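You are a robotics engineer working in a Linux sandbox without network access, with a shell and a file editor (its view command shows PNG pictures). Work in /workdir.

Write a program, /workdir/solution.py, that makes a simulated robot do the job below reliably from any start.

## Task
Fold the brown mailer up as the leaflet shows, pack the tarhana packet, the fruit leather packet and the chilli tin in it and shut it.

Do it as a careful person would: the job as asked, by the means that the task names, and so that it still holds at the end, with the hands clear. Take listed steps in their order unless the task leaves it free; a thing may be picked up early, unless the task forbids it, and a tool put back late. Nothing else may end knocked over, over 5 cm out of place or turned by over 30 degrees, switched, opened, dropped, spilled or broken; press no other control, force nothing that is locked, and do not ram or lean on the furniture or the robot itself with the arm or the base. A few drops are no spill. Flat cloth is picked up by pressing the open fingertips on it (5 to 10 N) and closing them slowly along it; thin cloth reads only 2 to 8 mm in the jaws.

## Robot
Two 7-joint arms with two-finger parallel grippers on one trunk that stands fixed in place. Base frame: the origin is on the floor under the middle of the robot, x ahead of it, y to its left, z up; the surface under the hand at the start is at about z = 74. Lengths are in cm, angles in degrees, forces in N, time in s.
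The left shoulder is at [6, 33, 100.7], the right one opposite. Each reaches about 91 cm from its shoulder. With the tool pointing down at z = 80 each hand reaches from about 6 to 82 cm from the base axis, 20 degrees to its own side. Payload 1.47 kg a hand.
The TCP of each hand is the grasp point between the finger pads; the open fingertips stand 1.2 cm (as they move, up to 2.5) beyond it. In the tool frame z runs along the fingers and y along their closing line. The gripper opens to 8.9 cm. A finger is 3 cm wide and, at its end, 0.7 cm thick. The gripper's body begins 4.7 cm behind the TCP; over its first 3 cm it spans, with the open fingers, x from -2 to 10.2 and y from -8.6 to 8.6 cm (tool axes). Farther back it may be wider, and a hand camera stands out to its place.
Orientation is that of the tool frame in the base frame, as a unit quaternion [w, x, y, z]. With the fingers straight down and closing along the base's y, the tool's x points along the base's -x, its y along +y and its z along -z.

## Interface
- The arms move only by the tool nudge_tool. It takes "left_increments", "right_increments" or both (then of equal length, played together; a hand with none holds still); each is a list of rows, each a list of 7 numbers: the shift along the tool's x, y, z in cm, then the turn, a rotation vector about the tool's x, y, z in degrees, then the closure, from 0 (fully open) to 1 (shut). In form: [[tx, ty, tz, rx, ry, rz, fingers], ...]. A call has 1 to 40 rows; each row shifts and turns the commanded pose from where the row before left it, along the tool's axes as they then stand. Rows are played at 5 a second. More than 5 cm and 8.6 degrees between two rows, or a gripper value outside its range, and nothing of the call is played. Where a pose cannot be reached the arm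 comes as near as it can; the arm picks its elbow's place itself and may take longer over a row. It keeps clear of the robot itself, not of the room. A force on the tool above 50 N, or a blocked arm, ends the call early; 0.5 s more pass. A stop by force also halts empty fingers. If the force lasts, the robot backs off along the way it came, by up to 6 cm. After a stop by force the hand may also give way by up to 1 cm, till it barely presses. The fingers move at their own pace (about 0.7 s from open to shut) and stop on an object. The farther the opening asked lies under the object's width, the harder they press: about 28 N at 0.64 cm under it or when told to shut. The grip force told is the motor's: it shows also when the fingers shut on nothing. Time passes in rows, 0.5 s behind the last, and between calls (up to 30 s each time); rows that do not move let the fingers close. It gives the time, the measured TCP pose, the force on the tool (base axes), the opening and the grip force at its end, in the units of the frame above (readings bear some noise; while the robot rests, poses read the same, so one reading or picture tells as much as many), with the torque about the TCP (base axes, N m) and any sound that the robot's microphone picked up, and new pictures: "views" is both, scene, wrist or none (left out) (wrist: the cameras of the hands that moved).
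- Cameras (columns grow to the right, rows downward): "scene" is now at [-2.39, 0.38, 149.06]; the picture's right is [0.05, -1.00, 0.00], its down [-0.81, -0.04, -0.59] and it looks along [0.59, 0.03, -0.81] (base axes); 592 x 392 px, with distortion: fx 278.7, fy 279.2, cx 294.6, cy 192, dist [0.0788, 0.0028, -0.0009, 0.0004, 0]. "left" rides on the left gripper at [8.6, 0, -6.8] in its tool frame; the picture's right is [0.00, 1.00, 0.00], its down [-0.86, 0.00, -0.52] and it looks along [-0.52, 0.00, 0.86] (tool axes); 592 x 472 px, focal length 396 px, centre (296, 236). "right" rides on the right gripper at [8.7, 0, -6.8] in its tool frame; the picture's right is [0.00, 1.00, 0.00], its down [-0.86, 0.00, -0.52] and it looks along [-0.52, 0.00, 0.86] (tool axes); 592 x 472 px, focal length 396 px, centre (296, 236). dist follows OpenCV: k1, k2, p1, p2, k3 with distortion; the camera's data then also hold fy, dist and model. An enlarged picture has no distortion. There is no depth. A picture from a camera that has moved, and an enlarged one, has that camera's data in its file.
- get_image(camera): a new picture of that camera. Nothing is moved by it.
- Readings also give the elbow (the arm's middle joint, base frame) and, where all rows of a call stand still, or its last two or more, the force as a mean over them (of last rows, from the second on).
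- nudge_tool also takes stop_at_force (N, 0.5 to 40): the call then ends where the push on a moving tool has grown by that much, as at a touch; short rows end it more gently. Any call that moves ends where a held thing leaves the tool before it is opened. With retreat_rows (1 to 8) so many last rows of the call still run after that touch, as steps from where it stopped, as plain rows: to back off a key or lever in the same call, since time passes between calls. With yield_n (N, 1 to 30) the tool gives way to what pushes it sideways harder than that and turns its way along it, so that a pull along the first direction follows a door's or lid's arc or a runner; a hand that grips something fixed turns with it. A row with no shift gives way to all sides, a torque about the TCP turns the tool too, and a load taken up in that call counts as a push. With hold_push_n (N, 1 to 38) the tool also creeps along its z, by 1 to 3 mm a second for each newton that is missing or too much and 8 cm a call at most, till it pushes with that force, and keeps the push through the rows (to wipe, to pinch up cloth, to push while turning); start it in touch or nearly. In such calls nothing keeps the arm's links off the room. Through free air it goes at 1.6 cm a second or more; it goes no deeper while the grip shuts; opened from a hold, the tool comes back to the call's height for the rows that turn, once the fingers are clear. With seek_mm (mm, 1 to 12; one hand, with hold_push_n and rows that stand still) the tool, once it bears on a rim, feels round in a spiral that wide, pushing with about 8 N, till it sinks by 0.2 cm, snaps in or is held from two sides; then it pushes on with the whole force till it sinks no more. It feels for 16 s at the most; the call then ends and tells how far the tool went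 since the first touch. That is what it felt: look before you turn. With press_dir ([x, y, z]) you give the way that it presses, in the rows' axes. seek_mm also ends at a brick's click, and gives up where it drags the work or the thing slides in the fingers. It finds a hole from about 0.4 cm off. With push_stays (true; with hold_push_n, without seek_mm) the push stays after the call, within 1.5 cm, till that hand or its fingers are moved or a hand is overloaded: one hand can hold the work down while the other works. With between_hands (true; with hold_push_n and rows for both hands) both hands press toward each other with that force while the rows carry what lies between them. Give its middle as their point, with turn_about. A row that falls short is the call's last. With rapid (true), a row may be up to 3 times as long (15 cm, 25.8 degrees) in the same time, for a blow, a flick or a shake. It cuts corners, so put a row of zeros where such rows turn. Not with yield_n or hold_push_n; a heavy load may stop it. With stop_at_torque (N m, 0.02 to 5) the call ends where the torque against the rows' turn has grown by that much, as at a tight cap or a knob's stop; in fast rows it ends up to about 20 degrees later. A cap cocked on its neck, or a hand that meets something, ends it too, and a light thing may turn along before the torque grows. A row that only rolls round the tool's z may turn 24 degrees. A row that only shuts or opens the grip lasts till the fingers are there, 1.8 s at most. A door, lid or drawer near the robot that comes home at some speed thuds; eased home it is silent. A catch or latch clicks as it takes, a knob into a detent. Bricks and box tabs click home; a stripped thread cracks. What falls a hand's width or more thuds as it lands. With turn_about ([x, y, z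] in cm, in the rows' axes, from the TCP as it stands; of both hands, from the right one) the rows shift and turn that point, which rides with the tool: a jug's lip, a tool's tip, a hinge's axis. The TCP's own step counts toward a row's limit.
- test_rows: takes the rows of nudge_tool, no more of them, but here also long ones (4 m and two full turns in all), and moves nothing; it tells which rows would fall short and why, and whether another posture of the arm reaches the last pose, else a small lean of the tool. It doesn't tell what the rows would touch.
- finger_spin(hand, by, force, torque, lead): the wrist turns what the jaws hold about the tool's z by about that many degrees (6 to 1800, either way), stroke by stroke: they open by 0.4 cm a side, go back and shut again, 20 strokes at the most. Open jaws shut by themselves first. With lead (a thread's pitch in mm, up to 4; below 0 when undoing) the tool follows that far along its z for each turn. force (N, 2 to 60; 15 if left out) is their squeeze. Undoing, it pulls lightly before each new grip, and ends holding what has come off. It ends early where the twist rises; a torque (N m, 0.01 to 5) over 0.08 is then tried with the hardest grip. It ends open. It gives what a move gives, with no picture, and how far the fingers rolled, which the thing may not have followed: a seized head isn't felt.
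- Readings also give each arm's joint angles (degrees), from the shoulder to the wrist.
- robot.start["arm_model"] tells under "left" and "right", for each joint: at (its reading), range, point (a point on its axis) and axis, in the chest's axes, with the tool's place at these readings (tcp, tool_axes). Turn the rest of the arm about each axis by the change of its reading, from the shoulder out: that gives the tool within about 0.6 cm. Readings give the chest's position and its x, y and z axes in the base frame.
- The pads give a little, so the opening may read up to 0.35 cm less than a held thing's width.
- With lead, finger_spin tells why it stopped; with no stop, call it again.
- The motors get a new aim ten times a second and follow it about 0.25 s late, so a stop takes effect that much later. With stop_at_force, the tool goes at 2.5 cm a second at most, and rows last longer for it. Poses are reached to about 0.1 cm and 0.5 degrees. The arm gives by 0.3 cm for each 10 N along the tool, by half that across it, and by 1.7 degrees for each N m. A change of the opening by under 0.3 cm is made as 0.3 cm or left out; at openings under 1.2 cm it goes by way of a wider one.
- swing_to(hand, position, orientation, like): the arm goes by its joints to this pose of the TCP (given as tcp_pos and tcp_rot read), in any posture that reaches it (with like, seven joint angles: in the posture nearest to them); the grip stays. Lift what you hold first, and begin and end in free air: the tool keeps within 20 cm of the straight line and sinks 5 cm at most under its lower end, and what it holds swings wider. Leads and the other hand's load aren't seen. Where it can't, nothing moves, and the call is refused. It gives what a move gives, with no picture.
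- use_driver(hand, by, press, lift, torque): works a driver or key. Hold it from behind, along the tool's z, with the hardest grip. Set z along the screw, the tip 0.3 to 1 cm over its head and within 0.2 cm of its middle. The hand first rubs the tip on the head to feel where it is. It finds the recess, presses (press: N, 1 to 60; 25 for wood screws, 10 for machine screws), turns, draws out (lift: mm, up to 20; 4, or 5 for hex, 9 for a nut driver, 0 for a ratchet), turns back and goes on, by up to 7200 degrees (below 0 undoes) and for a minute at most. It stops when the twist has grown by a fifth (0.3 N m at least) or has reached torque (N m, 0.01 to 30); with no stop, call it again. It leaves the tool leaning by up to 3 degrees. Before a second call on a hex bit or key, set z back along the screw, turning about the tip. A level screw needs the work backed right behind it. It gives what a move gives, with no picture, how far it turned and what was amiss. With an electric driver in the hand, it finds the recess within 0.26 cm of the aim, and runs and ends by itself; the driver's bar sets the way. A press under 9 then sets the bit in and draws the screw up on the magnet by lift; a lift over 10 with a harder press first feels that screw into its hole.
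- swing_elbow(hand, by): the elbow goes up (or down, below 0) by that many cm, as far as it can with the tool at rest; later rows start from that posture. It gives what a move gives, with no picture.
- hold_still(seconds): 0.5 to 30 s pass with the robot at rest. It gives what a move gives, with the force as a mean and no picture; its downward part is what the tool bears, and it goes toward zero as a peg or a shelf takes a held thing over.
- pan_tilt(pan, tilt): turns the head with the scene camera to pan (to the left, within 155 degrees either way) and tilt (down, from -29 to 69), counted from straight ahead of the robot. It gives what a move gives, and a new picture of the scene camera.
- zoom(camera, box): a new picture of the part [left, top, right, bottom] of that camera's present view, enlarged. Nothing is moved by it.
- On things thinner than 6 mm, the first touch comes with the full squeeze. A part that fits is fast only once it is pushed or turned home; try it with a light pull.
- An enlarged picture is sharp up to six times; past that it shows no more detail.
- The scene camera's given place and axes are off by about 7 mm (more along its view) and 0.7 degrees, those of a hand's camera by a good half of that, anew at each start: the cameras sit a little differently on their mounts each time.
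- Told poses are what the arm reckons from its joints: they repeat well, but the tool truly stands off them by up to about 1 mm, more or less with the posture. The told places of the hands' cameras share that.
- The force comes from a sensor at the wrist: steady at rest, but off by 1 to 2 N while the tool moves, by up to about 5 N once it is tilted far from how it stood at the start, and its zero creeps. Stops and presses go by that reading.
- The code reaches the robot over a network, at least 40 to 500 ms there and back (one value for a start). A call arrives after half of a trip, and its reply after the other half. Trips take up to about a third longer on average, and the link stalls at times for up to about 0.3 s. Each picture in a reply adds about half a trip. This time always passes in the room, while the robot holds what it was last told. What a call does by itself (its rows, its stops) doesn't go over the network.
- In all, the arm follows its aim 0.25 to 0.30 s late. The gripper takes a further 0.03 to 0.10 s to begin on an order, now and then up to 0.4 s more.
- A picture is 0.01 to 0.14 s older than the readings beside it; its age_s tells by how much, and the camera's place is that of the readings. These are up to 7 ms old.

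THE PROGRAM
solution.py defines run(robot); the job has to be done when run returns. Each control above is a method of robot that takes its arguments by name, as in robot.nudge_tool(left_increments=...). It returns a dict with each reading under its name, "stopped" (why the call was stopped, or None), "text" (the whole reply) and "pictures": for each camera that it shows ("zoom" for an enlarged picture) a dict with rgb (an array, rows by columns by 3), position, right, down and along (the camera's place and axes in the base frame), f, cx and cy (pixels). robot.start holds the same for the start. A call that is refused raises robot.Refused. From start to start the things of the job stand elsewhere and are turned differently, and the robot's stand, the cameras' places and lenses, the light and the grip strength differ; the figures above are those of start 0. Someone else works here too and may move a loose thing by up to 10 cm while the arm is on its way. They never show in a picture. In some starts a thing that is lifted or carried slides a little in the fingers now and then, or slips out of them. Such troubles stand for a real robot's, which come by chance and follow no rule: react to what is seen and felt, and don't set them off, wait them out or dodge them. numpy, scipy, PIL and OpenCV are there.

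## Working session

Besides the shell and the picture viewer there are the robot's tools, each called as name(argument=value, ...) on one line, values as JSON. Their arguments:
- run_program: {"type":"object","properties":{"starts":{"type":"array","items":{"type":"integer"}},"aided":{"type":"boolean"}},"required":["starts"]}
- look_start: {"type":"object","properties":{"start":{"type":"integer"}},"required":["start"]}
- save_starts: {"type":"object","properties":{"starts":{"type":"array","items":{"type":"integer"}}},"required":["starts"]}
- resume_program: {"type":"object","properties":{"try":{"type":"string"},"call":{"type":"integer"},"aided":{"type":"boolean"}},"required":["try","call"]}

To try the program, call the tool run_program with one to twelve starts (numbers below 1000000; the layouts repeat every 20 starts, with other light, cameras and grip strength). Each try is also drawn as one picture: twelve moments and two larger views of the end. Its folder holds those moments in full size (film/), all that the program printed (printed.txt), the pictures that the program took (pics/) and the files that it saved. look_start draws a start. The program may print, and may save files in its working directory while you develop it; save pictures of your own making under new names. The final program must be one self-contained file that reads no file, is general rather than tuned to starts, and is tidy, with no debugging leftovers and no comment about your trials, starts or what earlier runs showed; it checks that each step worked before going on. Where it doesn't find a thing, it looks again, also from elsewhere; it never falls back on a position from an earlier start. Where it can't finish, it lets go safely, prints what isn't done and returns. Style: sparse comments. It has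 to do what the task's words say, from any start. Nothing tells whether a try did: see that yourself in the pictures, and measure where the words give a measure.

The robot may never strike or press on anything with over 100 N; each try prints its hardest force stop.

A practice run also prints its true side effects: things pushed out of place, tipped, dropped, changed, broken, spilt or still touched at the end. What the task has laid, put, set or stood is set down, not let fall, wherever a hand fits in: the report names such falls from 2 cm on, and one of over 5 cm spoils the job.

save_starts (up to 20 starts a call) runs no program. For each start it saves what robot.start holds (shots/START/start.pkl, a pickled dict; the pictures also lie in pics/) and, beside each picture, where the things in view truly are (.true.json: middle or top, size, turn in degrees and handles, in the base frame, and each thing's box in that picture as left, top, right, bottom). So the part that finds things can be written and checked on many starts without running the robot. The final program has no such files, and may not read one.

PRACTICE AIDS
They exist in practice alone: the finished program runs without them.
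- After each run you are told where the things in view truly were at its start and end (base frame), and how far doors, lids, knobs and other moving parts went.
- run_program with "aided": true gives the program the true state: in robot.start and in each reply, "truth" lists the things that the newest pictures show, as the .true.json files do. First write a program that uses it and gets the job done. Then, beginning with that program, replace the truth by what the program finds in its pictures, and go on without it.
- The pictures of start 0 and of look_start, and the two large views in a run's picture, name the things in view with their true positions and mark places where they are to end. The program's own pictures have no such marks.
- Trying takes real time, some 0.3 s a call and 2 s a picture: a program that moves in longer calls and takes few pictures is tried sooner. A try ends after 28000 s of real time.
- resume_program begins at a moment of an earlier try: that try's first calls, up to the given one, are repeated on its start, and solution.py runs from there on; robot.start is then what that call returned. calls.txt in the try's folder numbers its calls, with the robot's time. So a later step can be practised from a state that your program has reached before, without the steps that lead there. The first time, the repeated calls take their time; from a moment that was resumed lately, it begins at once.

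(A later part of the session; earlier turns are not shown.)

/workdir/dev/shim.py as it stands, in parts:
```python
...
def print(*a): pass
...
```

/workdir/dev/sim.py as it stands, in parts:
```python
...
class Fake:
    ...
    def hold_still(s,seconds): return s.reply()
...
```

```bash
cd /workdir && ls runs/085_start500/pics | grep png | tr '\n' ' '; echo; awk '{printf "%s:%s:%s ", $1,$2,substr($4,1,5)}' runs/085_start500/calls.txt; echo; grep -n "Trouble" solution.py
```

```text
000_left.png 000_right.png 000_scene.png 004_scene.png 005_scene.png 006_zoom.png 007_zoom.png 011_left.png 015_left.png 020_right.png 025_right.png 028_scene.png 029_scene.png 030_scene.png 031_scene.png 032_zoom.png 033_scene.png 037_left.png 048_scene.png 053_left.png 064_scene.png 068_right.png 079_zoom.png 080_zoom.png 089_scene.png 102_zoom.png 110_scene.png 120_zoom.png 128_scene.png 141_zoom.png 142_zoom.png 147_scene.png 174_zoom.png 175_zoom.png 183_scene.png 198_zoom.png 199_zoom.png 203_scene.png 229_left.png 230_zoom.png 231_zoom.png 236_scene.png 262_right.png 263_zoom.png 264_zoom.png 268_scene.png 291_right.png 292_zoom.png 296_scene.png 326_zoom.png 327_zoom.png 331_scene.png 360_zoom.png 361_zoom.png 362_scene.png 365_right.png 371_scene.png 390_zoom.png 391_zoom.png 392_zoom.png 393_scene.png 396_left.png 402_scene.png 410_zoom.png 411_zoom.png 412_zoom.png 413_scene.png 416_left.png 422_scene.png 430_zoom.png 431_zoom.png 432_zoom.png 436_scene.png 450_zoom.png 451_zoom.png 455_scene.png 469_zoom.png 470_zoom.png 477_scene.png 490_zoom.png 497_scene.png 516_right.png 517_zoom.png 518_zoom.png 519_zoom.png 
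1:3.3:swing 2:6.3:swing 3:7.6:pan_t 4:8.0:get_i 5:9.2:zoom 6:10.2:zoom 7:13.3:swing 8:14.6:hold_ 9:14.8:get_i 10:20.7:swing 11:22.0:hold_ 12:22.2:get_i 13:26.3:swing 14:29.8:swing 15:31.1:hold_ 16:31.3:get_i 17:38.0:swing 18:39.2:hold_ 19:39.5:get_i 20:43.8:swing 21:51.2:get_i 22:51.6:get_i 23:52.4:get_i 24:52.9:get_i 25:53.6:zoom 26:54.3:get_i 27:58.1:swing 28:59.7:nudge 29:60.0:get_i 30:61.8:nudge 31:64.4:nudge 32:66.9:nudge 33:68.7:nudge 34:69.7:nudge 35:71.8:nudge 36:73.8:nudge 37:76.0:nudge 38:76.3:get_i 39:78.2:nudge 40:80.3:swing 41:82.7:nudge 42:82.9:get_i 43:84.7:nudge 44:87.3:nudge 45:89.5:nudge 46:92.6:nudge 47:93.6:nudge 48:95.8:nudge 49:97.8:nudge 50:99.8:nudge 51:100.1:get_i 52:103.0:swing 53:105.5:nudge 54:105.8:get_i 55:107.2:nudge 56:109.9:nudge 57:112.5:nudge 58:115.0:nudge 59:116.0:nudge 60:118.2:nudge 61:120.2:nudge 62:122.4:nudge 63:122.7:zoom 64:123.3:zoom 65:126.2:nudge 66:128.9:swing 67:130.8:nudge 68:133.2:nudge 69:135.1:swing 70:138.1:nudge 71:138.4:get_i 72:140.6:nudge 73:142.6:nudge 74:143.8:nudge 75:145.6:nudge 76:147.0:nudge 77:153.1:nudge 78:154.1:nudge 79:155.5:nudge 80:157.1:nudge 81:159.5:nudge 82:159.7:zoom 83:161.5:nudge 84:164.3:swing 85:166.3:nudge 86:167.5:nudge 87:170.0:swing 88:172.1:nudge 89:172.3:get_i 90:173.7:nudge 91:175.6:nudge 92:177.1:nudge 93:178.9:nudge 94:182.3:nudge 95:185.0:nudge 96:186.8:nudge 97:188.8:nudge 98:189.0:zoom 99:191.2:nudge 100:193.3:swing 101:195.1:nudge 102:196.3:nudge 103:198.1:swing 104:200.5:nudge 105:200.8:get_i 106:203.0:nudge 107:204.8:nudge 108:206.3:nudge 109:209.1:nudge 110:217.1:nudge 111:225.8:hold_ 112:229.3:nudge 113:230.7:nudge 114:233.9:nudge 115:236.5:nudge 116:236.7:zoom 117:237.4:zoom 118:239.7:nudge 119:242.2:swing 120:245.0:nudge 121:245.2:get_i 122:247.6:nudge 123:249.4:nudge 124:251.2:nudge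 125:252.5:nudge 126:255.4:swing 127:257.7:nudge 128:259.7:nudge 129:263.3:nudge 130:265.1:nudge 131:267.3:nudge 132:269.5:nudge 133:271.9:nudge 134:278.8:nudge 135:281.0:nudge 136:282.4:nudge 137:284.1:nudge 138:285.5:nudge 139:294.5:nudge 140:295.6:nudge 141:297.8:nudge 142:299.1:nudge 143:301.0:nudge 144:303.0:nudge 145:303.3:zoom 146:304.2:zoom 147:307.4:nudge 148:310.7:swing 149:312.8:nudge 150:314.0:nudge 151:315.1:swing 152:316.7:nudge 153:316.9:get_i 154:318.5:nudge 155:320.4:nudge 156:321.9:nudge 157:330.9:nudge 158:332.5:nudge 159:335.9:nudge 160:346.6:hold_ 161:353.1:nudge 162:355.1:nudge 163:356.3:nudge 164:358.3:nudge 165:360.5:nudge 166:360.8:zoom 167:361.7:zoom 168:364.6:nudge 169:367.0:swing 170:369.0:nudge 171:369.3:get_i 172:370.9:nudge 173:372.7:nudge 174:374.1:nudge 175:375.4:nudge 176:378.0:swing 177:379.8:nudge 178:381.8:nudge 179:386.9:nudge 180:391.7:hold_ 181:394.4:nudge 182:395.8:nudge 183:399.1:nudge 184:405.7:nudge 185:410.5:hold_ 186:413.1:nudge 187:414.6:nudge 188:416.8:nudge 189:418.8:nudge 190:420.8:nudge 191:422.8:nudge 192:426.7:swing 193:427.9:nudge 194:429.2:hold_ 195:429.4:get_i 196:429.9:zoom 197:430.9:zoom 198:433.3:nudge 199:436.2:swing 200:438.2:nudge 201:438.4:get_i 202:440.0:nudge 203:441.8:nudge 204:443.0:nudge 205:444.7:nudge 206:446.7:swing 207:448.5:nudge 208:450.6:nudge 209:455.7:nudge 210:460.5:hold_ 211:463.2:nudge 212:464.6:nudge 213:467.8:nudge 214:474.4:nudge 215:479.1:hold_ 216:481.8:nudge 217:483.2:nudge 218:485.5:nudge 219:487.6:nudge 220:490.4:nudge 221:492.2:nudge 222:496.1:swing 223:497.3:nudge 224:498.6:hold_ 225:498.8:get_i 226:499.2:zoom 227:500.3:zoom 228:502.1:nudge 229:503.1:swing 230:505.9:nudge 231:506.2:get_i 232:507.8:nudge 233:509.6:nudge 234:510.8:nudge 235:512.2:nudge 236:516.4:swing 237:518.0:nudge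 238:519.1:nudge 239:522.0:nudge 240:523.5:nudge 241:525.1:nudge 242:529.4:nudge 243:531.2:nudge 244:533.6:nudge 245:538.0:nudge 246:539.2:nudge 247:541.0:nudge 248:542.2:nudge 249:543.6:nudge 250:547.7:swing 251:549.0:nudge 252:550.2:hold_ 253:550.6:get_i 254:551.0:zoom 255:552.8:nudge 256:554.0:swing 257:556.8:nudge 258:557.0:get_i 259:558.6:nudge 260:560.4:nudge 261:561.6:nudge 262:563.4:nudge 263:567.6:swing 264:569.4:nudge 265:571.4:nudge 266:574.2:nudge 267:575.6:nudge 268:584.6:nudge 269:586.1:nudge 270:590.2:nudge 271:591.5:nudge 272:593.2:nudge 273:600.4:swing 274:601.8:nudge 275:603.4:nudge 276:609.2:nudge 277:613.0:nudge 278:616.3:nudge 279:618.5:nudge 280:620.1:nudge 281:622.6:nudge 282:623.9:nudge 283:626.2:nudge 284:628.3:nudge 285:630.3:nudge 286:630.5:zoom 287:631.4:zoom 288:633.6:nudge 289:639.6:swing 290:641.9:nudge 291:642.1:get_i 292:643.7:nudge 293:645.5:nudge 294:646.7:nudge 295:648.1:nudge 296:650.3:swing 297:651.9:nudge 298:653.2:nudge 299:656.0:nudge 300:657.4:nudge 301:666.4:nudge 302:667.8:nudge 303:672.0:nudge 304:673.2:nudge 305:674.9:nudge 306:682.1:swing 307:683.5:nudge 308:685.1:nudge 309:691.0:nudge 310:694.8:nudge 311:698.1:nudge 312:700.2:nudge 313:701.9:nudge 314:704.4:nudge 315:705.6:nudge 316:707.8:nudge 317:710.0:nudge 318:712.0:nudge 319:712.3:zoom 320:713.0:zoom 321:713.8:get_i 322:717.0:swing 323:718.6:nudge 324:718.8:get_i 325:720.9:nudge 326:723.5:nudge 327:726.1:nudge 328:727.1:nudge 329:733.0:nudge 330:733.2:get_i 331:736.8:nudge 332:738.7:nudge 333:740.6:nudge 334:742.4:nudge 335:744.0:nudge 336:746.5:swing 337:749.0:nudge 338:751.1:nudge 339:753.3:nudge 340:754.3:nudge 341:756.4:nudge 342:757.9:nudge 343:760.3:nudge 344:761.7:nudge 345:763.8:nudge 346:765.8:nudge 347:767.7:nudge 348:768.9:nudge 349:769.2:zoom 350:770.0:zoom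 351:770.4:zoom 352:771.2:get_i 353:776.9:swing 354:778.6:nudge 355:778.9:get_i 356:780.6:nudge 357:783.2:nudge 358:786.1:nudge 359:787.2:nudge 360:794.3:nudge 361:794.5:get_i 362:798.1:nudge 363:799.8:nudge 364:801.6:nudge 365:803.3:nudge 366:805.3:nudge 367:806.5:nudge 368:807.8:nudge 369:808.0:zoom 370:808.9:zoom 371:809.7:zoom 372:810.6:get_i 373:816.9:swing 374:818.5:nudge 375:818.7:get_i 376:820.7:nudge 377:823.2:nudge 378:825.9:nudge 379:826.9:nudge 380:833.8:nudge 381:834.1:get_i 382:837.4:nudge 383:839.4:nudge 384:841.2:nudge 385:842.6:nudge 386:844.6:nudge 387:845.8:nudge 388:847.1:nudge 389:847.4:zoom 390:848.2:zoom 391:848.9:zoom 392:851.0:nudge 393:853.5:swing 394:856.2:nudge 395:856.4:get_i 396:858.5:nudge 397:861.1:nudge 398:862.3:nudge 399:865.8:swing 400:867.7:nudge 401:869.4:nudge 402:874.5:nudge 403:879.2:hold_ 404:881.9:nudge 405:883.3:nudge 406:885.9:nudge 407:887.9:nudge 408:889.5:nudge 409:889.8:zoom 410:890.5:zoom 411:892.6:nudge 412:894.8:swing 413:897.5:nudge 414:897.7:get_i 415:900.6:nudge 416:902.4:nudge 417:903.6:nudge 418:905.8:swing 419:907.5:nudge 420:909.1:nudge 421:914.2:nudge 422:919.0:hold_ 423:921.7:nudge 424:923.1:nudge 425:925.6:nudge 426:927.2:nudge 427:929.0:nudge 428:929.3:zoom 429:930.1:zoom 430:932.1:nudge 431:933.6:swing 432:935.7:nudge 433:937.3:nudge 434:940.5:swing 435:942.3:nudge 436:942.5:get_i 437:943.7:nudge 438:945.7:nudge 439:947.1:nudge 440:948.7:nudge 441:950.5:nudge 442:956.0:nudge 443:960.2:hold_ 444:966.2:nudge 445:968.2:nudge 446:969.4:nudge 447:972.0:nudge 448:973.4:nudge 449:973.6:zoom 450:975.8:nudge 451:977.7:swing 452:980.6:nudge 453:981.8:nudge 454:983.1:swing 455:984.9:nudge 456:985.2:get_i 457:986.3:nudge 458:988.4:nudge 459:989.8:nudge 460:991.5:nudge 461:994.9:nudge 462:1001.3:nudge 463:1004.0:nudge 464:1005.6:nudge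 465:1008.0:nudge 466:1016.8:hold_ 467:1018.5:nudge 468:1019.7:nudge 469:1021.5:nudge 470:1024.6:nudge 471:1026.0:nudge 472:1028.4:swing 473:1030.4:nudge 474:1031.7:hold_ 475:1031.9:get_i 476:1032.3:zoom 477:1033.4:zoom 478:1034.1:zoom 
1620:                print('Trouble:', trouble)
1624:                print('Trouble while letting go:', trouble)
```

```bash
cd /workdir && cat src/g_shut.py
```

```text
# fingertips' height on the item, where it is set down (u, v, w), where it is to end (u); all keep clear of the wings
PACKING = {TIN: (1.3, (2, -2.6, CARD), 4.5), TARHANA: (1.5, (-2.3, .8, CARD), -2.3),
           LEATHER: (.6, (-2.3, .8, CARD + TARHANA.height), -2.3)}
ELBOW_ROOM, TRIES = 28, 8
# lid's angle, flap's angle and the hand's pitch, as the flap is squeezed in behind the front wall
TUCK = ((50, 30, -15), (50, 45, -9), (50, 55, -4), (50, 65, 2), (51, 75, 8), (52, 86, 13), (53, 97, 17),
        (54, 108, 20), (56, 113, 20), (60, 115, 20), (64, 114, 20), (67, 113, 20), (70, 111, 20), (73, 106, 20))


class Packer(Folder):
    def on_wall(self, hand, off=0.):
        """Both fingers lie across the top of a side wall, or `off` from it."""
        s = SIDE[hand]
        return self.tip(((8.7 + off) * s, 0, 7.4 + off), lean(87, -s * X, UP), 5)

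    def find_packed(self, item, level):
        """Place (u, v) and turn of the item if it is seen in the mailer."""
        view = self.close_up(np.array([self.at(u, v, w) for u in (-10, 10) for v, w in ((-7, 0), (7, 6))]))
        body, local = Packed(item, level), (MAP - self.at(0, 0, 0)) @ rot(UP, self.pose[2])
        within = (abs(local[..., 0]) < 8) & (abs(local[..., 1]) < 5)
        state = search(view, body, self.pose + (0, 0, 90), [0] if item.round else range(-90, 90, 5), within)
        if (body.evidence(view)[view.cover(body.faces(state)) > 0] > 0).mean() > .2:
            return np.r_[local[cell(state)][:2], wrap(state[2] - self.pose[2] - 90)]

    def draw(self, hand, y):
        """Takes the mailer by a side wall and draws it to `y` from the middle."""
        at_wall = partial(self.over_wall, hand, -1.5)
        self.ready(hand, at_wall(11, 3))
        self.confirm()
        self.straddle(hand, -1.5, 4)
        self.arms.move(hand, *grip(.7))
        self.check_pinch(hand)
        self.pose = self.middle() + (0, y, 0)
        self.arms.move(hand, at_wall(4, .7), step=.8, turn=2)
        self.arms.move(hand, at_wall(4.3, 3), *wait(3), at_wall(11, 3))
        self.retire(hand)
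        self.locate()

    def centre(self):
        x, y, yaw = self.pose - self.middle()
        if np.hypot(x, y) > 3.5 or abs(wrap(yaw)) > 8:
            self.draw('right' if y > 0 else 'left', 0)

    def held(self, foot, turn=0):
        """Way point that brings the bottom of the held item to `foot`."""
        hand, item, *_ = self.load
        return self.tip(foot + PACKING[item][0] * UP, rot(UP, -SIDE[hand] * turn) @ DOWN, self.arms.gap[hand])

    def make_way(self, item):
        """An item that lies too near the mailer for the hand is parked afresh, with the mailer drawn aside."""
        y = self.items[item][1]
        if abs(y - self.pose[1]) < ELBOW_ROOM - 2:
            away = np.sign(self.pose[1] - y)
            self.draw('left' if away > 0 else 'right', np.clip(y + away * ELBOW_ROOM, -18, 18))
            self.seek(item)
        if abs(y) < ELBOW_ROOM - 2:
            self.park(item)
            self.retire(*SIDE)
        self.centre()

    def fetch(self, item):
        """Brings the item from the table over the side wall; gives the hand."""
        arms, (tips, (u, v, w), _) = self.arms, PACKING[item]
        self.seek(item)
        self.make_way(item)
        hand = self.pick(item, tips)
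        if hand is None:
            self.park(item)
            hand = self.pick(item, tips)
        if hand is None:
            raise Stuck('cannot reach the ' + item.name)
        s, lane = SIDE[hand], min(v, -.3)
        arms.shift(hand, 3 * UP)
        arms.travel(hand, *self.held((ELBOW_ROOM * s, lane, 4), 25))
        self.check_load()
        self.confirm()
        arms.move(hand, self.held((20 * s, lane, 4), 12), self.held((17 * s, lane, 7.2), 6),
                  self.held((u, lane, 7.2)), self.held((u, v, w + 1.5)))
        return hand

    def take_up(self, item, u, v, turn):
        """Lifts an item that has fallen into the mailer; one that lies by a wall is first pushed off it."""
        arms, hand, (tips, spot, _) = self.arms, 'right' if u > 0 else 'left', PACKING[item]
        s, v = SIDE[hand], np.clip(v, -3.3, 1)
        self.ready(hand, self.tip((u, v, 12), DOWN))
        if abs(u) + item.width / 2 > 5.3:
            self.slide(hand, v, 8.3 * s, 5.6 * s, 4.4)
            raise Stuck('the %s lay by a wall' % item.name)
        p, R, _ = self.tip((u, v, spot[2] + tips), rot(UP, np.clip(turn, -20, 20)) @ DOWN, item.width)
        size = self.grasp(hand, item, p, R, 1.2)
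        if size is None:
            raise Stuck('cannot get hold of the ' + item.name)
        if size == item.height:
            out, S = p + self.way((ELBOW_ROOM + 2) * s - u, 1 - v, 0), self.held(spot, 30)[1]
            arms.move(hand, (p + 7 * UP, R, None), ((p + out) / 2 + 7 * UP, None, None), (out + 2 * UP, S, None))
            arms.move(hand, (out - (spot[2] + .4) * UP, None, None), step=.4, stop_at_force=3)
            self.tip_over()
            raise Stuck('the %s stood on edge' % item.name)
        arms.move(hand, (p + 1.5 * UP, R, None), self.held(spot + 1.5 * UP), step=1)
        return hand

    def slide(self, hand, v, start, end, gap=0.):
        """Pushes with the back of a finger from u = start to end; an open hand goes astride the side wall."""
        arms, holder, d = self.arms, OTHER[hand], np.sign(end - start)
        above, top, down = (self.tip((start - d * gap / 2, v, w), DOWN, gap) for w in (8, 6.2, 2.8))
        self.ready(holder, self.on_wall(holder, 2.5))
        arms.move(hand, above, *wait(3), top)
        arms.move(hand, down, step=.5, stop_at_force=3)
        self.hold(holder, self.on_wall(holder), .5)
        p = arms.aim[hand][0] + self.way(end - start, 0, 0)
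        arms.move(hand, (arms.aim[hand][0] - .2 * UP, None, None), (p - .2 * UP, None, None), step=.5)
        arms.move(hand, (p + self.way(-.4 * d, 0, .5), None, None), (p + self.way(-.4 * d, 0, 6), None, None))
        arms.move(holder, self.on_wall(holder, 3))

    def pack(self, item):
        _, spot, goal = PACKING[item]
        u, v, w = spot

        def in_place():
            return place is not None and (self.failures > TRIES - 3 or abs(place[0] - goal) < 1.1 and not self.fallen)

        self.locate()
        place = self.find_packed(item, w) if self.failures else None
        if not in_place():
            hand = self.fetch(item) if place is None else self.take_up(item, *place)
            self.check_load()
            self.set_down(self.held(spot)[0], .5)
            self.arms.move(hand, self.tip((u, v, 8), DOWN, self.arms.gap[hand]), step=1.5)
            if goal > u:
                self.slide(hand, v, u - item.width / 2 - 1.4, goal - item.width / 2 - .65)
            self.arms.move(hand, self.tip((u, -1, 11), DOWN), self.tip((20 * SIDE[hand], -2, 16), DOWN), step=4)
            self.retire(*SIDE)
            self.locate()
            place = self.find_packed(item, w)
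        if not in_place():
            raise Stuck('the %s is not in its place in the mailer' % item.name)
        self.centre()
        del self.items[item]

    def fold_wing(self, hand, top=157):
        """Bends a wing of the standing lid in, while the other hand pinches the lid's top."""
        arms, s, holder, wing = self.arms, SIDE[hand], OTHER[hand], hand + ' wing'
        self.locate(free=['lid'])
        hinge, out, along, _ = panel('flap', self.angles)
        p = hinge - out - 2.5 * s * along
        held = rot(X, bearing(out[[2, 1]]) * -1) @ lean(25, s * X, s * X)
        self.ready(holder, self.tip(p - 10 * held[:, 2], held, 4))
        self.confirm()
        arms.move(holder, self.tip(p - .6 * held[:, 2], held, 4), step=2)
        arms.move(holder, self.tip(p, held), *wait(4))
        self.check_pinch(holder)
        R = lean(60, -s * X, Y)

        def outside(angle, clear=0.):
            key = (-1.3 * np.clip((90 - angle) / 20, -1, 1), 0, 0)
            return bear(wing, {**self.angles, wing: angle}, R, 3.7, .5, key=key, clear=clear)

        first = self.angles[wing]
        start = outside(first, 1.)
        self.ready(hand, self.tip(start + vec(7 * s, 0, 3), R))
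        arms.move(hand, self.tip(start + vec(4 * s, 0, 1), R), self.tip(start, R), step=2.5)
        arms.move(hand, *[self.tip(outside(a), R) for a in (*np.arange(first, top, 10), top)], *wait(2), step=1)
        arms.rest(4)
        arms.move(hand, *[self.tip(outside(a), R) for a in np.arange(top, 69, -10)], step=1.5)
        arms.shift(hand, self.way(8 * s, 0, 2))
        arms.move(holder, self.tip(p - .4 * held[:, 2], held, 3), *wait(3), self.tip(p - 10 * held[:, 2], held, 3))
        self.retire(*SIDE)
        self.locate(*({wing: angle} for angle in (90, 70, 55, 30, 0)))
        if self.angles[wing] < 80:
            raise Stuck('the %s still stands out' % wing)

    def crease_flap(self):
        """Turns the flap down in a pinch. It is left springy, for its spring keeps the lid shut."""
        arms = self.arms
        self.locate({'flap': 0}, {'flap': 58}, free=['lid'])
        if self.angles['flap']:
            return

        def pinch(lid, flap, out=1.6, gap=0.):
            hinge, e, along, _ = panel('flap', {**self.angles, 'lid': lid, 'flap': flap})
            return self.tip(hinge + out * e + along, rot(X, max(0, 2 - lid - flap)) @ orient(-e, -along), gap)

        lid = self.angles['lid']
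        self.ready('right', pinch(lid, 0, 8.5, 4))
        self.ready('left', self.on_wall('left', 2.5))
        self.confirm()
        self.hold('left', self.on_wall('left'), .6)
        arms.move('right', pinch(lid, 0, 2.1, 4), step=2)
        arms.move('right', pinch(lid, 0), *wait(4))
        self.check_pinch('right')
        arms.move('right', *[pinch(lid + (-44 - lid) * f, 110 * f) for f in np.linspace(0, 1, 23)], step=1.5)
        arms.rest(3.5)
        arms.move('right', *[pinch(k - 44, 110 - .68 * k) for k in range(4, 66, 5)], *wait(5), pinch(14, 66),
                  pinch(10, 66, 2.2, 4), *wait(3), pinch(10, 66, 7, 4))
        arms.move('right', self.tip((14, -4, 23), lean(30, Y, -X), 4), step=4)
        arms.move('left', self.on_wall('left', 3))
        self.retire(*SIDE)
        self.locate({'flap': 58}, {'flap': 0}, free=['lid'])
        if not self.angles['flap']:
            raise Stuck('the flap still stands straight')

    def measure_lid(self):
        states = [(90, 90), (82, 98), (74, 100)] + [(lid, 58) for lid in range(-5, 66, 5)]
        self.locate({}, *({'lid': lid, 'flap': flap} for lid, flap in states), side='right')

    def close_lid(self):
        """Straddles lid and flap, squeezes the flap in behind the front wall and presses the lid home."""
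        arms = self.arms

        def axes(pitch):
            R = rot(X, pitch) @ lean(0, Y, -X)
            return R, R[:, 1] * np.sign(R[1, 1])

        def on_lid(lid, out, gap, pitch=0):
            (hinge, e, _, normal), (R, back) = panel('lid', {**self.angles, 'lid': lid}), axes(pitch)
            return self.tip(hinge + out * e - CARD / 2 * normal - back * gap / 2 + X, R, gap)

        def astride(lid, flap, pitch):
            angles = {**self.angles, 'lid': lid, 'flap': flap}
            (hinge, _, _, normal), (R, back) = panel('lid', angles), axes(pitch)
            fold, e, _, inside = panel('flap', angles)
            p = fold + 3.8 * e - CARD / 2 * inside
            gap = ((p - hinge) @ normal + CARD / 2) / -(back @ normal)
            return self.tip(p + back * gap / 2 + X, R, gap)

        if self.failures:
            self.measure_lid()
        lid = self.angles['lid']
        if lid > 85:
            return
        tilt = [on_lid(a, 9 + .026 * a, 8.8, -.3 * a) for a in np.linspace(min(lid - 4, 45), 50, 11)]
        p, R, gap = tilt[0]
        self.ready('right', (p + self.way(0, 1, 10), R, gap))
        self.ready('left', self.on_wall('left', 2.5))
        self.confirm()
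        self.hold('left', self.on_wall('left'), .6)
        if lid < 70:
            arms.move('right', (p + self.way(0, 1, 0), R, gap))
            arms.move('right', *tilt, *wait(2), step=1)
            arms.move('right', *[astride(*a) for a in TUCK[:-1]], *wait(2), step=.5)
            if arms.force('right')[2] > 12:
                raise Stuck('the flap has caught on the front wall')
            arms.move('right', astride(*TUCK[-1]), *wait(2), on_lid(76, 7.5, 8, 12), step=.5)
        arms.move('right', on_lid(max(80, lid - 8), 8.5, 8, 5), on_lid(84, 9, 8), on_lid(87, 9, 8), step=.7)
        arms.move('right', on_lid(96, 9, 8), step=.2, stop_at_force=12)
        arms.rest(8)
        arms.shift('right', 10 * UP)
        arms.move('left', self.on_wall('left', 3))
        self.retire(*SIDE)
        self.angles.update(lid=90, flap=90)
        self.measure_lid()
        if self.angles['lid'] < 85:
            raise Stuck('the lid has come open again')

    def check_wings(self):
        for hand in SIDE:
            self.locate({hand + ' wing': 90}, {hand + ' wing': 0})
            if not self.angles[hand + ' wing']:
                raise Stuck('the %s wing has stayed outside' % hand)

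    def steps(self):
        return [
            ('look over the table', self.survey),
            ('make room', self.clear_table),
            ('fold up the front wall', self.raise_front),
            ('fold up the back wall', self.raise_back),
            ('set the back wall square', self.set_back),
            *(('fold in the %s ears' % hand, partial(self.fold_ears, hand)) for hand in ('left', 'right')),
            *(('roll in the %s wall' % hand, partial(self.fold_side, hand)) for hand in ('right', 'left')),
            *(('pack the ' + item.name, partial(self.pack, item)) for item in PACKING),
            *(('fold the %s wing' % hand, partial(self.fold_wing, hand)) for hand in ('right', 'left')),
            ('fold the flap', self.crease_flap),
            ('shut the lid', self.close_lid),
            ('get the wings inside', self.check_wings),
        ]

    def attempt(self, step):
        """Runs a step; after a failure it lets go and starts that step afresh. Tells whether it worked."""
        for self.failures in range(TRIES):
            try:
                step()
                return True
            except (Stuck, self.robot.Refused) as trouble:
                print('Trouble:', trouble)
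            try:
                self.let_go()
            except (Stuck, self.robot.Refused) as trouble:
                print('Trouble while letting go:', trouble)
        return False


def run(robot):
    job = Packer(robot)
    steps = job.steps()
    for done, (_, step) in enumerate(steps):
        if not job.attempt(step):
            print('Not done:', ', '.join(words for words, _ in steps[done:]))
            return
    print('The mailer is folded, packed and shut.')
```

```bash
cd /workdir && cat src/f_fold.py
```

```text
DOWN = lean(0, Y, -Y)


class Folder(Layout):
    """Folds the walls. A crease springs back by about two fifths, so each is bent well past square."""

    def middle(self):
        return vec(np.clip(self.edge + 8.5, 44, max(56, self.edge + 7.5)), 0, -90)

    def pinch_front(self, hand, angle=89, along=6., slant=.18):
        """Takes the front wall as a handle, at `angle`, and draws the mailer to the middle; gives the grip's pose."""
        s = SIDE[hand]
        hinge, out, _, _ = panel('front', {'front': angle})
        p, R = hinge + 3 * out + along * s * X, orient(-out - slant * s * X, s * X)
        early = panel('front', {'front': self.angles['front']})[1] - out
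        self.ready(hand, self.tip(p + 6 * out + 5 * early, R, 4))
        self.confirm()
        self.arms.move(hand, self.tip(p + .5 * out + 4 * early, R, 4), step=2)
        self.arms.move(hand, self.tip(p, R), *wait(4))
        self.check_pinch(hand)
        self.pose = self.middle()
        self.arms.move(hand, self.tip(p + .1 * UP, R), self.tip(p, R), step=1.5, turn=2)
        return p, R

    def check_pinch(self, hand):
        if self.arms.opening(hand) < .15:
            raise Stuck('the card is not between the fingers')

    def unpinch(self, hand, p, R):
        self.arms.move(hand, self.tip(p + .6 * UP, R, 3), *wait(3), self.tip(p + vec(0, -.5, 7), R, 3))

    def raise_front(self):
        """Ramps the overhanging front wall up on the side of a finger."""
        self.locate({'front': 0}, {'front': 81})
        if self.angles['front']:
            return
        self.square_up()
        hand = 'right' if self.pose[1] > 0 else 'left'
        holder, s, arms = OTHER[hand], SIDE[hand], self.arms
        press, R = lean(40, s * X, -s * X), lean(35, Y, Y)

        def under(angle):
            return bear('front', {'front': angle}, R, 4.2, 3.5 * s, key=(1.55, 0, 0))

        start = under(0) - .9 * R[:, 0]
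        self.ready(holder, self.tip((-8 * s, 6, 14), press, WIDE))
        self.ready(hand, self.tip(start - 10 * R[:, 2], R))
        self.confirm()
        self.hold(holder, self.tip((0, 6.5, 1.1), press, WIDE), 1.1)
        arms.move(hand, self.tip(start, R), step=1)
        arms.move(hand, *[self.tip(under(a), R) for a in range(-5, 146, 5)], step=.6)
        arms.rest(8)
        arms.move(hand, *[self.tip(under(a), R) for a in range(140, 59, -10)], self.tip((6 * s, -12, 10), R), step=2)
        arms.move(holder, self.tip((-2 * s, 6.5, 4), press, WIDE))
        self.retire(hand, holder)
        self.locate({'front': 81}, {'front': 0})
        if not self.angles['front']:
            raise Stuck('the front wall still lies flat')

    def raise_back(self):
        """Lifts the blank by its front wall to get a finger under a wing, and swings the lid up by it."""
        arms, gap = self.arms, 5.
        low, flat, press = lean(48, -X, Y), lean(75, -X, Y), lean(35, X, -X)
        finger = np.sign(low[0, 1])
        key = vec(0, finger * gap / 2, 0)

        def under(angle):
            R = rot(X, min(.75 * (angle - 12), 72)) @ flat
            return self.tip(bear('right wing', {'back': angle}, R, 2.1, .9, gap, key, finger=finger), R, gap)

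        self.measure_back()
        start = self.angles['back']
        if start < 55:
            p, R = self.pinch_front('left', 82, 4.2, 0)
            if start < 20:
                self.ready('right', self.tip((22, 18.5, 6), low, gap, key))
                arms.move('left', self.tip(p + max(0, 8.5 - .8 * start) * UP, R), step=2)
                arms.move('right', self.tip((16, 18.5, .6), low, gap, key), self.tip((11, 18.5, .6), low, gap, key),
                          self.tip((10.3, 18.3, 3), flat, gap, key), step=1.5)
                self.check_pinch('left')
                arms.move('left', self.tip(p, R), step=2)
            else:
                q, S, _ = under(start - 7)
                self.ready('right', (q + self.way(9, 0, 2), S, gap))
                arms.move('right', (q + self.way(4, 0, 0), S, gap), (q, S, gap), step=1.5)
            self.unpinch('left', p, R)
            arms.move('left', self.tip((-2, -.5, 9), press), self.tip((-2, -.5, 3), press))
            arms.move('left', self.tip((-2, -.5, .1), press), step=.4)
            arms.move('right', *map(under, np.arange(max(20, start), 101, 5)), *wait(4),
                      *map(under, range(95, 54, -5)), step=1.2)
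            arms.move('left', self.tip((-4, -.5, 8), press), self.tip((-13.5, -1.5, 8), press))
            self.hold('left', self.tip((-13.5, -1.5, 1.1), press), 1.1)
            arms.move('right', *map(under, range(55, 136, 5)), *wait(10), *map(under, range(130, 64, -5)), step=1.2)
            arms.shift('right', self.way(7, 0, 0))
            arms.move('left', self.tip((-14, -1.5, 4), press))
            self.retire(*SIDE)
            self.angles['back'] = 72
            self.measure_back()
        if self.angles['back'] < 55:
            raise Stuck('the back wall did not come up')

    def measure_back(self):
        self.locate({}, *({'back': angle} for angle in range(0, 106, 5)), free=['back'])

    def set_back(self):
        """The side walls roll over the ears only if the back wall rests at least square."""
        self.measure_back()
        for top in (164, 166, 169, 172):
            if self.angles['back'] < 91:
                self.overbend_back(top)
        if self.angles['back'] < 87:
            raise Stuck('the back wall does not stay up')

    def overbend_back(self, top):
        """Tips the lid forward from behind, then bears on the back wall itself."""
        arms, press, key = self.arms, lean(35, X, -X), vec(-1.4, 0, 0)

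        def behind(angle, out, along=-2.5, clear=0):
            R = lean(np.interp(angle, [70, 110], [20, 0]), Y, Y)
            hinge, e, _, normal = panel('back', {'back': angle})
            points = (finger_points(0) - key) @ R.T
            depth = (points[out + points @ e < 22.2] @ normal).max() + CARD / 2 + clear
            return self.tip(hinge + out * e + along * X - depth * normal, R, 0, key)

        first = self.angles['back'] - 6
        p, R, _ = behind(first, 20.3, 2, 1)
        self.ready('right', (p + self.way(16, 0, 1), R, 0))
        self.ready('left', self.tip((-15, -1.5, 8), press))
        self.confirm()
        self.hold('left', self.tip((-13.5, -1.5, 1.1), press), 1.1)
        arms.move('right', (p, R, 0), *[behind(a, 20.3, 2) for a in np.linspace(first, 125, 11)],
                  behind(125, 12), behind(128, 4.6), *[behind(a, 4.6) for a in (132, 136, 140)], step=1.8)
        arms.move('right', *[behind(a, 4.6) for a in np.linspace(140, top, 12)], step=.3)
        arms.rest(10)
        arms.move('right', *[behind(a, 4.6) for a in np.linspace(top, 128, 9)], behind(125, 12),
                  *[behind(a, 20.3, 2) for a in range(125, 74, -5)], step=2)
        arms.shift('right', 6 * UP)
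        arms.move('left', self.tip((-14, -1.5, 4), press))
        self.retire(*SIDE)
        self.angles.update({'back': 94, 'left back ear': -35, 'right back ear': -35})
        self.measure_back()

    def fold_ears(self, hand, top=153):
        """The finger pushes low and slides only toward the ear's tip, or it would bend the back wall out again."""
        arms, s, holder = self.arms, SIDE[hand], OTHER[hand]
        front, back, R = hand + ' front ear', hand + ' back ear', lean(55, -s * X, -Y)
        self.locate({}, *({back: angle} for angle in (-25, -35, -45, -55)), free=['back'])
        held = self.pinch_front(holder)
        ears = [(ear, f) for ear, f in ((front, 1), (back, -1)) if self.angles[ear] < 70]
        for ear, f in ears:
            def outside(angle, clear=0.):
                out = np.interp(angle, [40, 110, 152], [3.8, 4.2, 5.1])
                angles = {**self.angles, 'front': 89, ear: max(angle, -35)}
                bent_back = panel(ear, {**angles, ear: angle})[1] - panel(ear, angles)[1]
                u, v, w = bear(ear, angles, R, out, .8 * f, clear=clear) + PANELS[ear][3] * bent_back
                return vec(u, v, np.interp(angle, [60, 120], [max(w, 1.7), 1.4]))

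            first = max(self.angles[ear] - 15, -80)
            start = outside(first, 1.)
            if ear == ears[0][0]:
                self.ready(hand, self.tip((20 * s, start[1], start[2] + 5), R))
            arms.move(hand, self.tip((17 * s, start[1], start[2] + 2), R), *wait(1), self.tip(start, R), step=2.5)
            arms.move(hand, *[self.tip(outside(a), R) for a in (*np.arange(first, top, 10), top)], *wait(2), step=1)
            arms.rest(4)
            arms.move(hand, *[self.tip(outside(a), R) for a in np.arange(top, 69, -10)], step=1.5)
            arms.shift(hand, self.way(7 * s, 0, 2))
        self.unpinch(holder, *held)
        self.retire(hand, holder)
        self.locate(*({front: a, back: b} for a in (88, 25, 0, -35) for b in (88, 25, 0, -35, -55, -75)), side=hand)
        if min(self.angles[front], self.angles[back]) < 70:
            raise Stuck('an ear on the %s still stands out' % hand)

    def side_angles(self, hand, outer, top, inner):
        return {hand + ' outer': outer, hand + ' top': top, hand + ' inner': inner}

    def crease_side(self, hand, p, held):
        """Lifts the box a little to get a finger under the side flap, stands that up and starts its roll."""
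        arms, s, gap, along = self.arms, SIDE[hand], 4.5, -2.3
        R = lean(45, -s * X, -Y)
        finger = np.sign(s * R[0, 1])
        key = vec(0, finger * gap / 2, 0)

        def under(*angles):
            return self.tip(bear(hand + ' inner', self.side_angles(hand, *angles), R, 3.8, along, gap, key,
                                 finger=finger), R, gap)

        self.ready(hand, self.tip((25 * s, along, 8), R, gap, key))
        arms.move(OTHER[hand], self.tip(p + 3.5 * UP, held), step=2)
        arms.move(hand, *[self.tip((u * s, along, .5), R, gap, key) for u in (24, 19.3)], step=1.5)
        self.check_pinch(OTHER[hand])
        arms.move(OTHER[hand], self.tip(p, held), step=1.5)
        arms.move(hand, *[under(a, 0, 0) for a in range(15, 91, 5)], *wait(4),
                  *[under(90, .6 * a, .4 * a) for a in range(10, 111, 10)], *wait(5), step=1)
        arms.move(hand, *[under(90, .6 * a, .4 * a) for a in range(100, 49, -10)],
                  *[under(a, 30, 15) for a in range(85, 39, -5)], step=1.5)
        arms.shift(hand, self.way(4 * s, 0, 4))
        self.angles.update(self.side_angles(hand, 49, 46, 2))

    def roll_in(self, hand, along):
        """Straddles the wall and turns its inner half down into the box."""
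        arms, s, inner = self.arms, SIDE[hand], hand + ' inner'

        def axes(slant):
            return rot(UP, -.8 * s * slant) @ lean(slant, -s * X, -Y)

        finger = -np.sign(s * axes(12)[0, 1])

        def against(name, angles, out, gap, which=finger, slant=12):
            return self.tip(bear(name, self.side_angles(hand, *angles), axes(slant), out, along, gap,
                                 (0, which * gap / 2, 0), finger=which), axes(slant), gap)

        def astride(total):
            top = min(total - 10, 98)
            hinge, out, side, normal = panel(inner, self.side_angles(hand, 90, top, total - top))
            p = hinge + np.interp(total, [105, 150], [3.9, 4.9]) * out - CARD / 2 * normal + along * side
            slant = np.interp(total, [100, 140], [12, 0])
            gap = (9.47 + np.interp(total, [95, 120], [1, .1]) - s * p[0]) / np.cos(np.radians(slant))
            return self.tip(p, axes(slant), gap, (0, finger * gap / 2, 0))

        now = vec(*(self.angles[name] for name in self.side_angles(hand, 0, 0, 0)))
        path = [now - (12, 0, 0), *np.linspace(now - (5, 0, 0), (89, *now[1:]), 8)]
        if now[2] < 20:
            path = [against(inner, a, 3.9, 6.2) for a in (*path, *np.linspace(path[-1], (89, 52, 45), 6))]
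        else:
            outer = partial(against, hand + ' outer', which=-finger, slant=18)
            path = [outer(a, 4.6, 8.5) for a in path] + [outer(path[-1], 4.9, 5)]
        p, R, gap = path[0]
        self.ready(hand, (p + self.way(s, 0, 7), R, gap))
        arms.move(hand, path[0], step=2)
        arms.move(hand, *path, *wait(2), step=1)
        if arms.move(hand, *map(astride, (100, 110, 120, 130, 140, 150, 157)), *wait(2), step=.4, stop_at_force=25):
            raise Stuck('the %s wall is in the way of the fingers' % hand)

    def squeeze(self, hand, along):
        """Pinches the foot of the rolled wall, till its tabs stand over their slots."""
        arms, s = self.arms, SIDE[hand]
        arms.move(hand, *[self.tip((s * (9.47 - max(gap, 1) / 2), along, 1), DOWN, gap)
                          for gap in (2.2, 2.2, 1.7, 1.7, 1.3, 1.3, .95, .95, .6)], *wait(3), step=.4)
        # The tabs scrape over the floor; easing the grip lets the inner half ride up on them.
        for gap in (.6, .6, .6, 0, 0, 0):
            if arms.opening(hand) > 1:
                arms.rest(3)
                arms.move(hand, *grip(arms.opening(hand) + .4, 3), *grip(gap, 4))
        jammed = arms.opening(hand) > 1.1
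        arms.move(hand, self.over_wall(hand, along, 1.5, 3), *wait(3), self.over_wall(hand, along, 8, 3))
        if jammed:
            raise Stuck('the %s wall has jammed' % hand)

    def over_wall(self, hand, along, height, gap=0.):
        return self.tip((8.98 * SIDE[hand], along, height), DOWN, gap)

    def straddle(self, hand, along, height):
        self.arms.move(hand, self.over_wall(hand, along, 9, 3), *wait(2), self.over_wall(hand, along, 6.5, 3))
        if self.arms.move(hand, self.over_wall(hand, along, height, 3), step=.5, stop_at_force=8):
            raise Stuck('the fingers do not go over the %s wall' % hand)

    def seat(self, hand, along):
        """Presses on the rolled wall, so that its tabs click into the slots."""
        self.arms.move(hand, self.over_wall(hand, along, 8), *wait(2), self.over_wall(hand, along, 6.4))
        for force in (18, 25, 32):
            self.arms.move(hand, self.over_wall(hand, along, 4), step=.2, stop_at_force=force)
            if self.arms.clicks > 1:
                break
        self.arms.move(hand, self.over_wall(hand, along, 9))

    def fold_side(self, hand):
        stages = [self.side_angles(hand, *angles) for angles in (
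            (90, 90, 90), (48, 55, 46), (48, 55, 62), (49, 46, 2), (49, 65, 4), (49, 0, 0), (0, 0, 0))]
        self.locate({}, *stages, side=hand if self.failures else None)
        arms, held = self.arms, self.pinch_front(OTHER[hand])
        if self.angles[hand + ' top'] < 20:
            self.crease_side(hand, *held)
        if self.angles[hand + ' outer'] < 80:
            along, arms.clicks = (-.8, -2, 0)[self.failures % 3], 0
            self.roll_in(hand, along)
            self.squeeze(hand, along)
            self.seat(hand, -1.5)
        else:
            self.ready(hand, self.over_wall(hand, 0, 9))
        for along in (-2.5, .5):
            if arms.clicks < 2:
                self.straddle(hand, along, 2.5)
                self.squeeze(hand, along)
                self.seat(hand, along)
        self.unpinch(OTHER[hand], *held)
        self.retire(*SIDE)
        self.locate(*stages)
        if self.angles[hand + ' outer'] < 80 or (not arms.clicks and self.failures < 4):
            raise Stuck('the tabs of the %s wall did not click in' % hand)
        self.angles.update(front=90, back=91)
```

```bash
cd /workdir && python3 - <<'E'
from PIL import Image
fs=['262_right','263_zoom','264_zoom','268_scene','291_right','292_zoom']
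ims=[Image.open(f'runs/085_start500/pics/{f}.png').convert('RGB') for f in fs]
W=Image.new('RGB',(592*3,472*2))
for i,im in enumerate(ims):
    im.thumbnail((592,472)); W.paste(im,((i%3)*592,(i//3)*472))
W.save('/tmp/m500.png')
E
cat dev/x5.py; cat build.py
```

```text
def run(robot):
    src, n, first, last = eval(ARG)
    spy, j = begin(robot, int(src.split('start')[1]) % 20); arms = j.arms
    P = [p for p in pickle.load(open('/workdir/runs/%s/pics.pkl' % src, 'rb')) if p['n'] > n][0]
    j.pose, j.edge, j.calibrated = P['pose'], P['edge'], True; j.angles.update(P['angles']); j.mounts.update(P['mounts'])
    j.room = np.where(MAP[..., 0] < j.edge + 38, 20., 0)
    for h in SIDE:
        if arms.gap[h] < .15: arms.gap[h] = 0
    j.view('scene')
    try:
        for words, step in j.steps()[first:last]:
            if not j.attempt(step): break
    finally:
        pickle.dump(spy.pics, open('pics.pkl', 'wb')); spy.say('END', spy.stage, loud=True)
"""build.py [dev [LAST]] ; env PEEK="fn:cams,fn:cams" (cams: scene h left right). No args -> final solution.py"""
import sys,glob,py_compile,os
src=''.join(open(f).read() for f in sorted(glob.glob('/workdir/src/[a-g]_*.py')))
if len(sys.argv)>1:
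    peek=dict(p.split(':') for p in os.environ.get('PEEK','').split(',') if p)
    src+='\nLAST,PEEK=%r,%r\n'%((sys.argv[2:]+[None])[0],peek)+open('/workdir/dev/shim.py').read()
if os.environ.get('X'): src+='\nARG=%r\n'%os.environ.get('ARG','')+open('/workdir/dev/xlib.py').read()+open(os.environ['X']).read()
open('/workdir/solution.py','w').write(src); py_compile.compile('/workdir/solution.py',doraise=True)
```

View /tmp/m500.png

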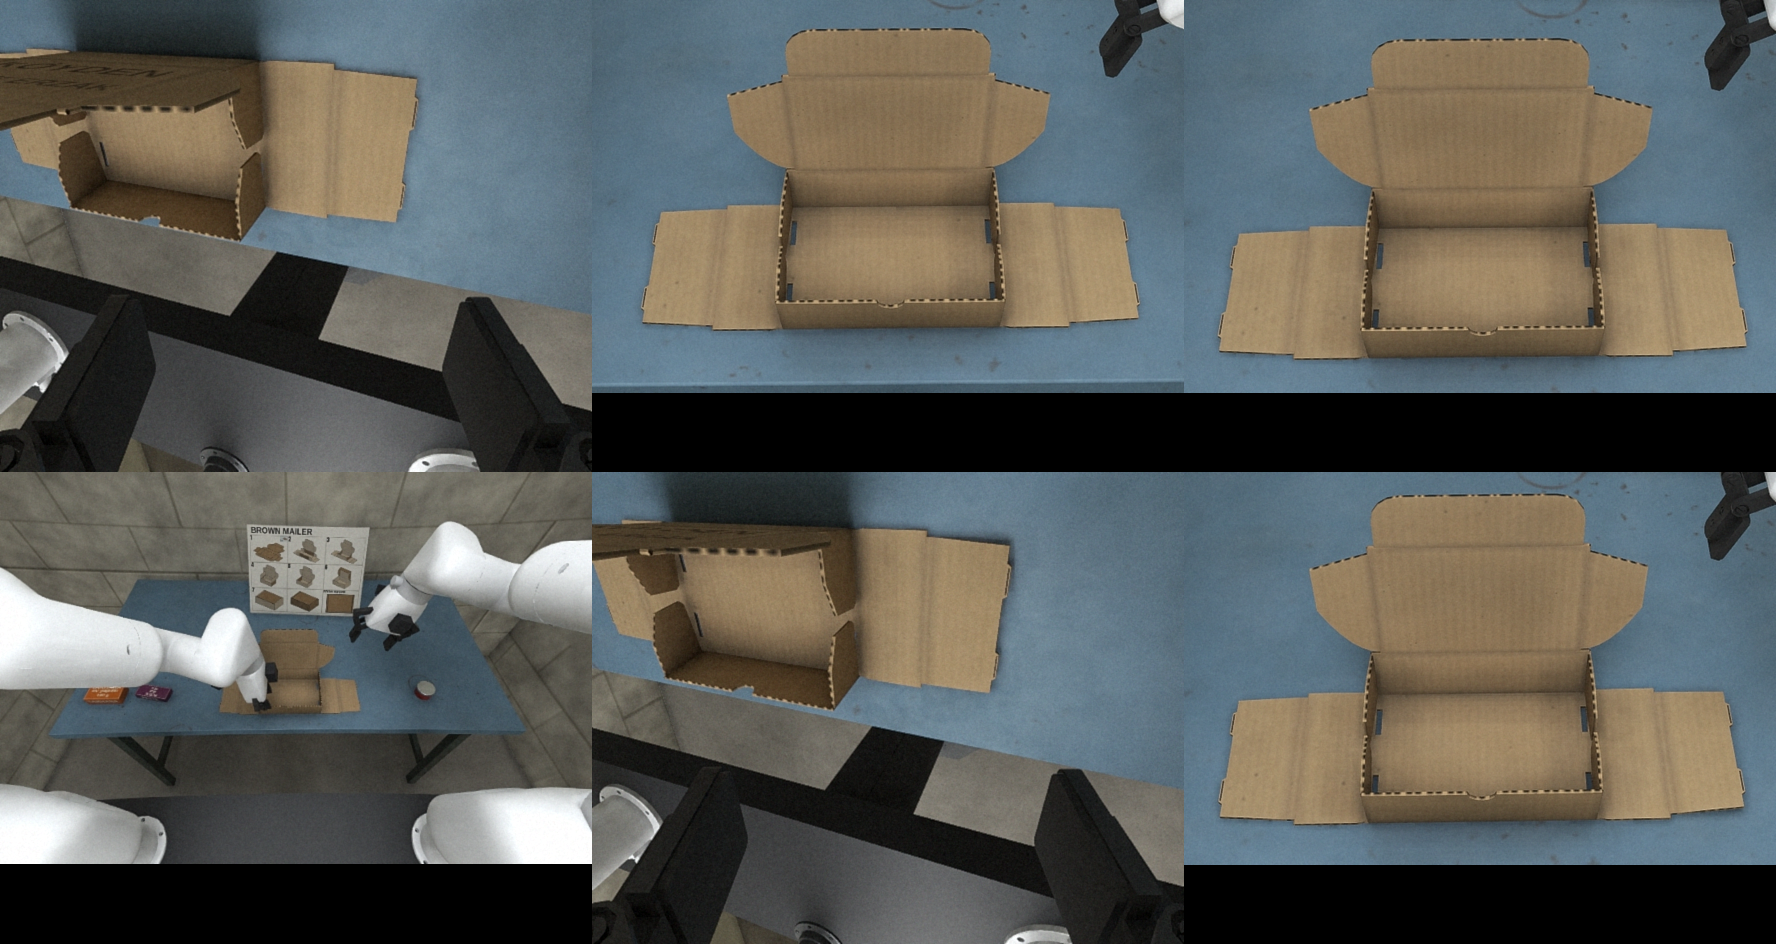

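```bash
cd /workdir && sed -n '/def move/,/def shift/p' src/c_arms.py; sed -n '/def set_down/,/def /p' src/*.py; cat > solution.py <<'E'
import numpy as np
from PIL import Image
def run(robot):
    r = robot.start
    print({k: r[k] for k in r if k.startswith('left_')})
    r = robot.hold_still(seconds=.5)
    print({k: r[k] for k in r if k.startswith('left_')})
    ims = [robot.get_image(camera='left')['pictures']['left']['rgb'], robot.get_image(camera='right')['pictures']['right']['rgb'],
           robot.zoom(camera='scene', box=[190, 130, 400, 270])['pictures']['zoom']['rgb']]
    W = Image.new('RGB', (592 * 3, 472))
    for i, im in enumerate(ims):
        W.paste(Image.fromarray(np.asarray(im, np.uint8)), (592 * i, 0))
    W.save('peek.png')
E
```

```text
    def move(self, hand, *way, **options):
        stopped = self.play({hand: way}, **options)
        if stopped and 'stop_at_force' not in options:
            raise Stuck('the %s hand stopped: %s' % (hand, stopped))
        return stopped

    def shift(self, hand, by, rows=0, **options):
    def set_down(self, p, margin):
        """Lowers the held item until it stands, the TCP near p, and lets go."""
        hand, item, *_ = self.load
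        self.arms.move(hand, (p - .4 * UP, None, None), step=.4, stop_at_force=3)
        self.arms.move(hand, *grip(item.width + margin, 3))
        self.load = self.fallen = None

    def put_back(self, hand, item, p, R):
```

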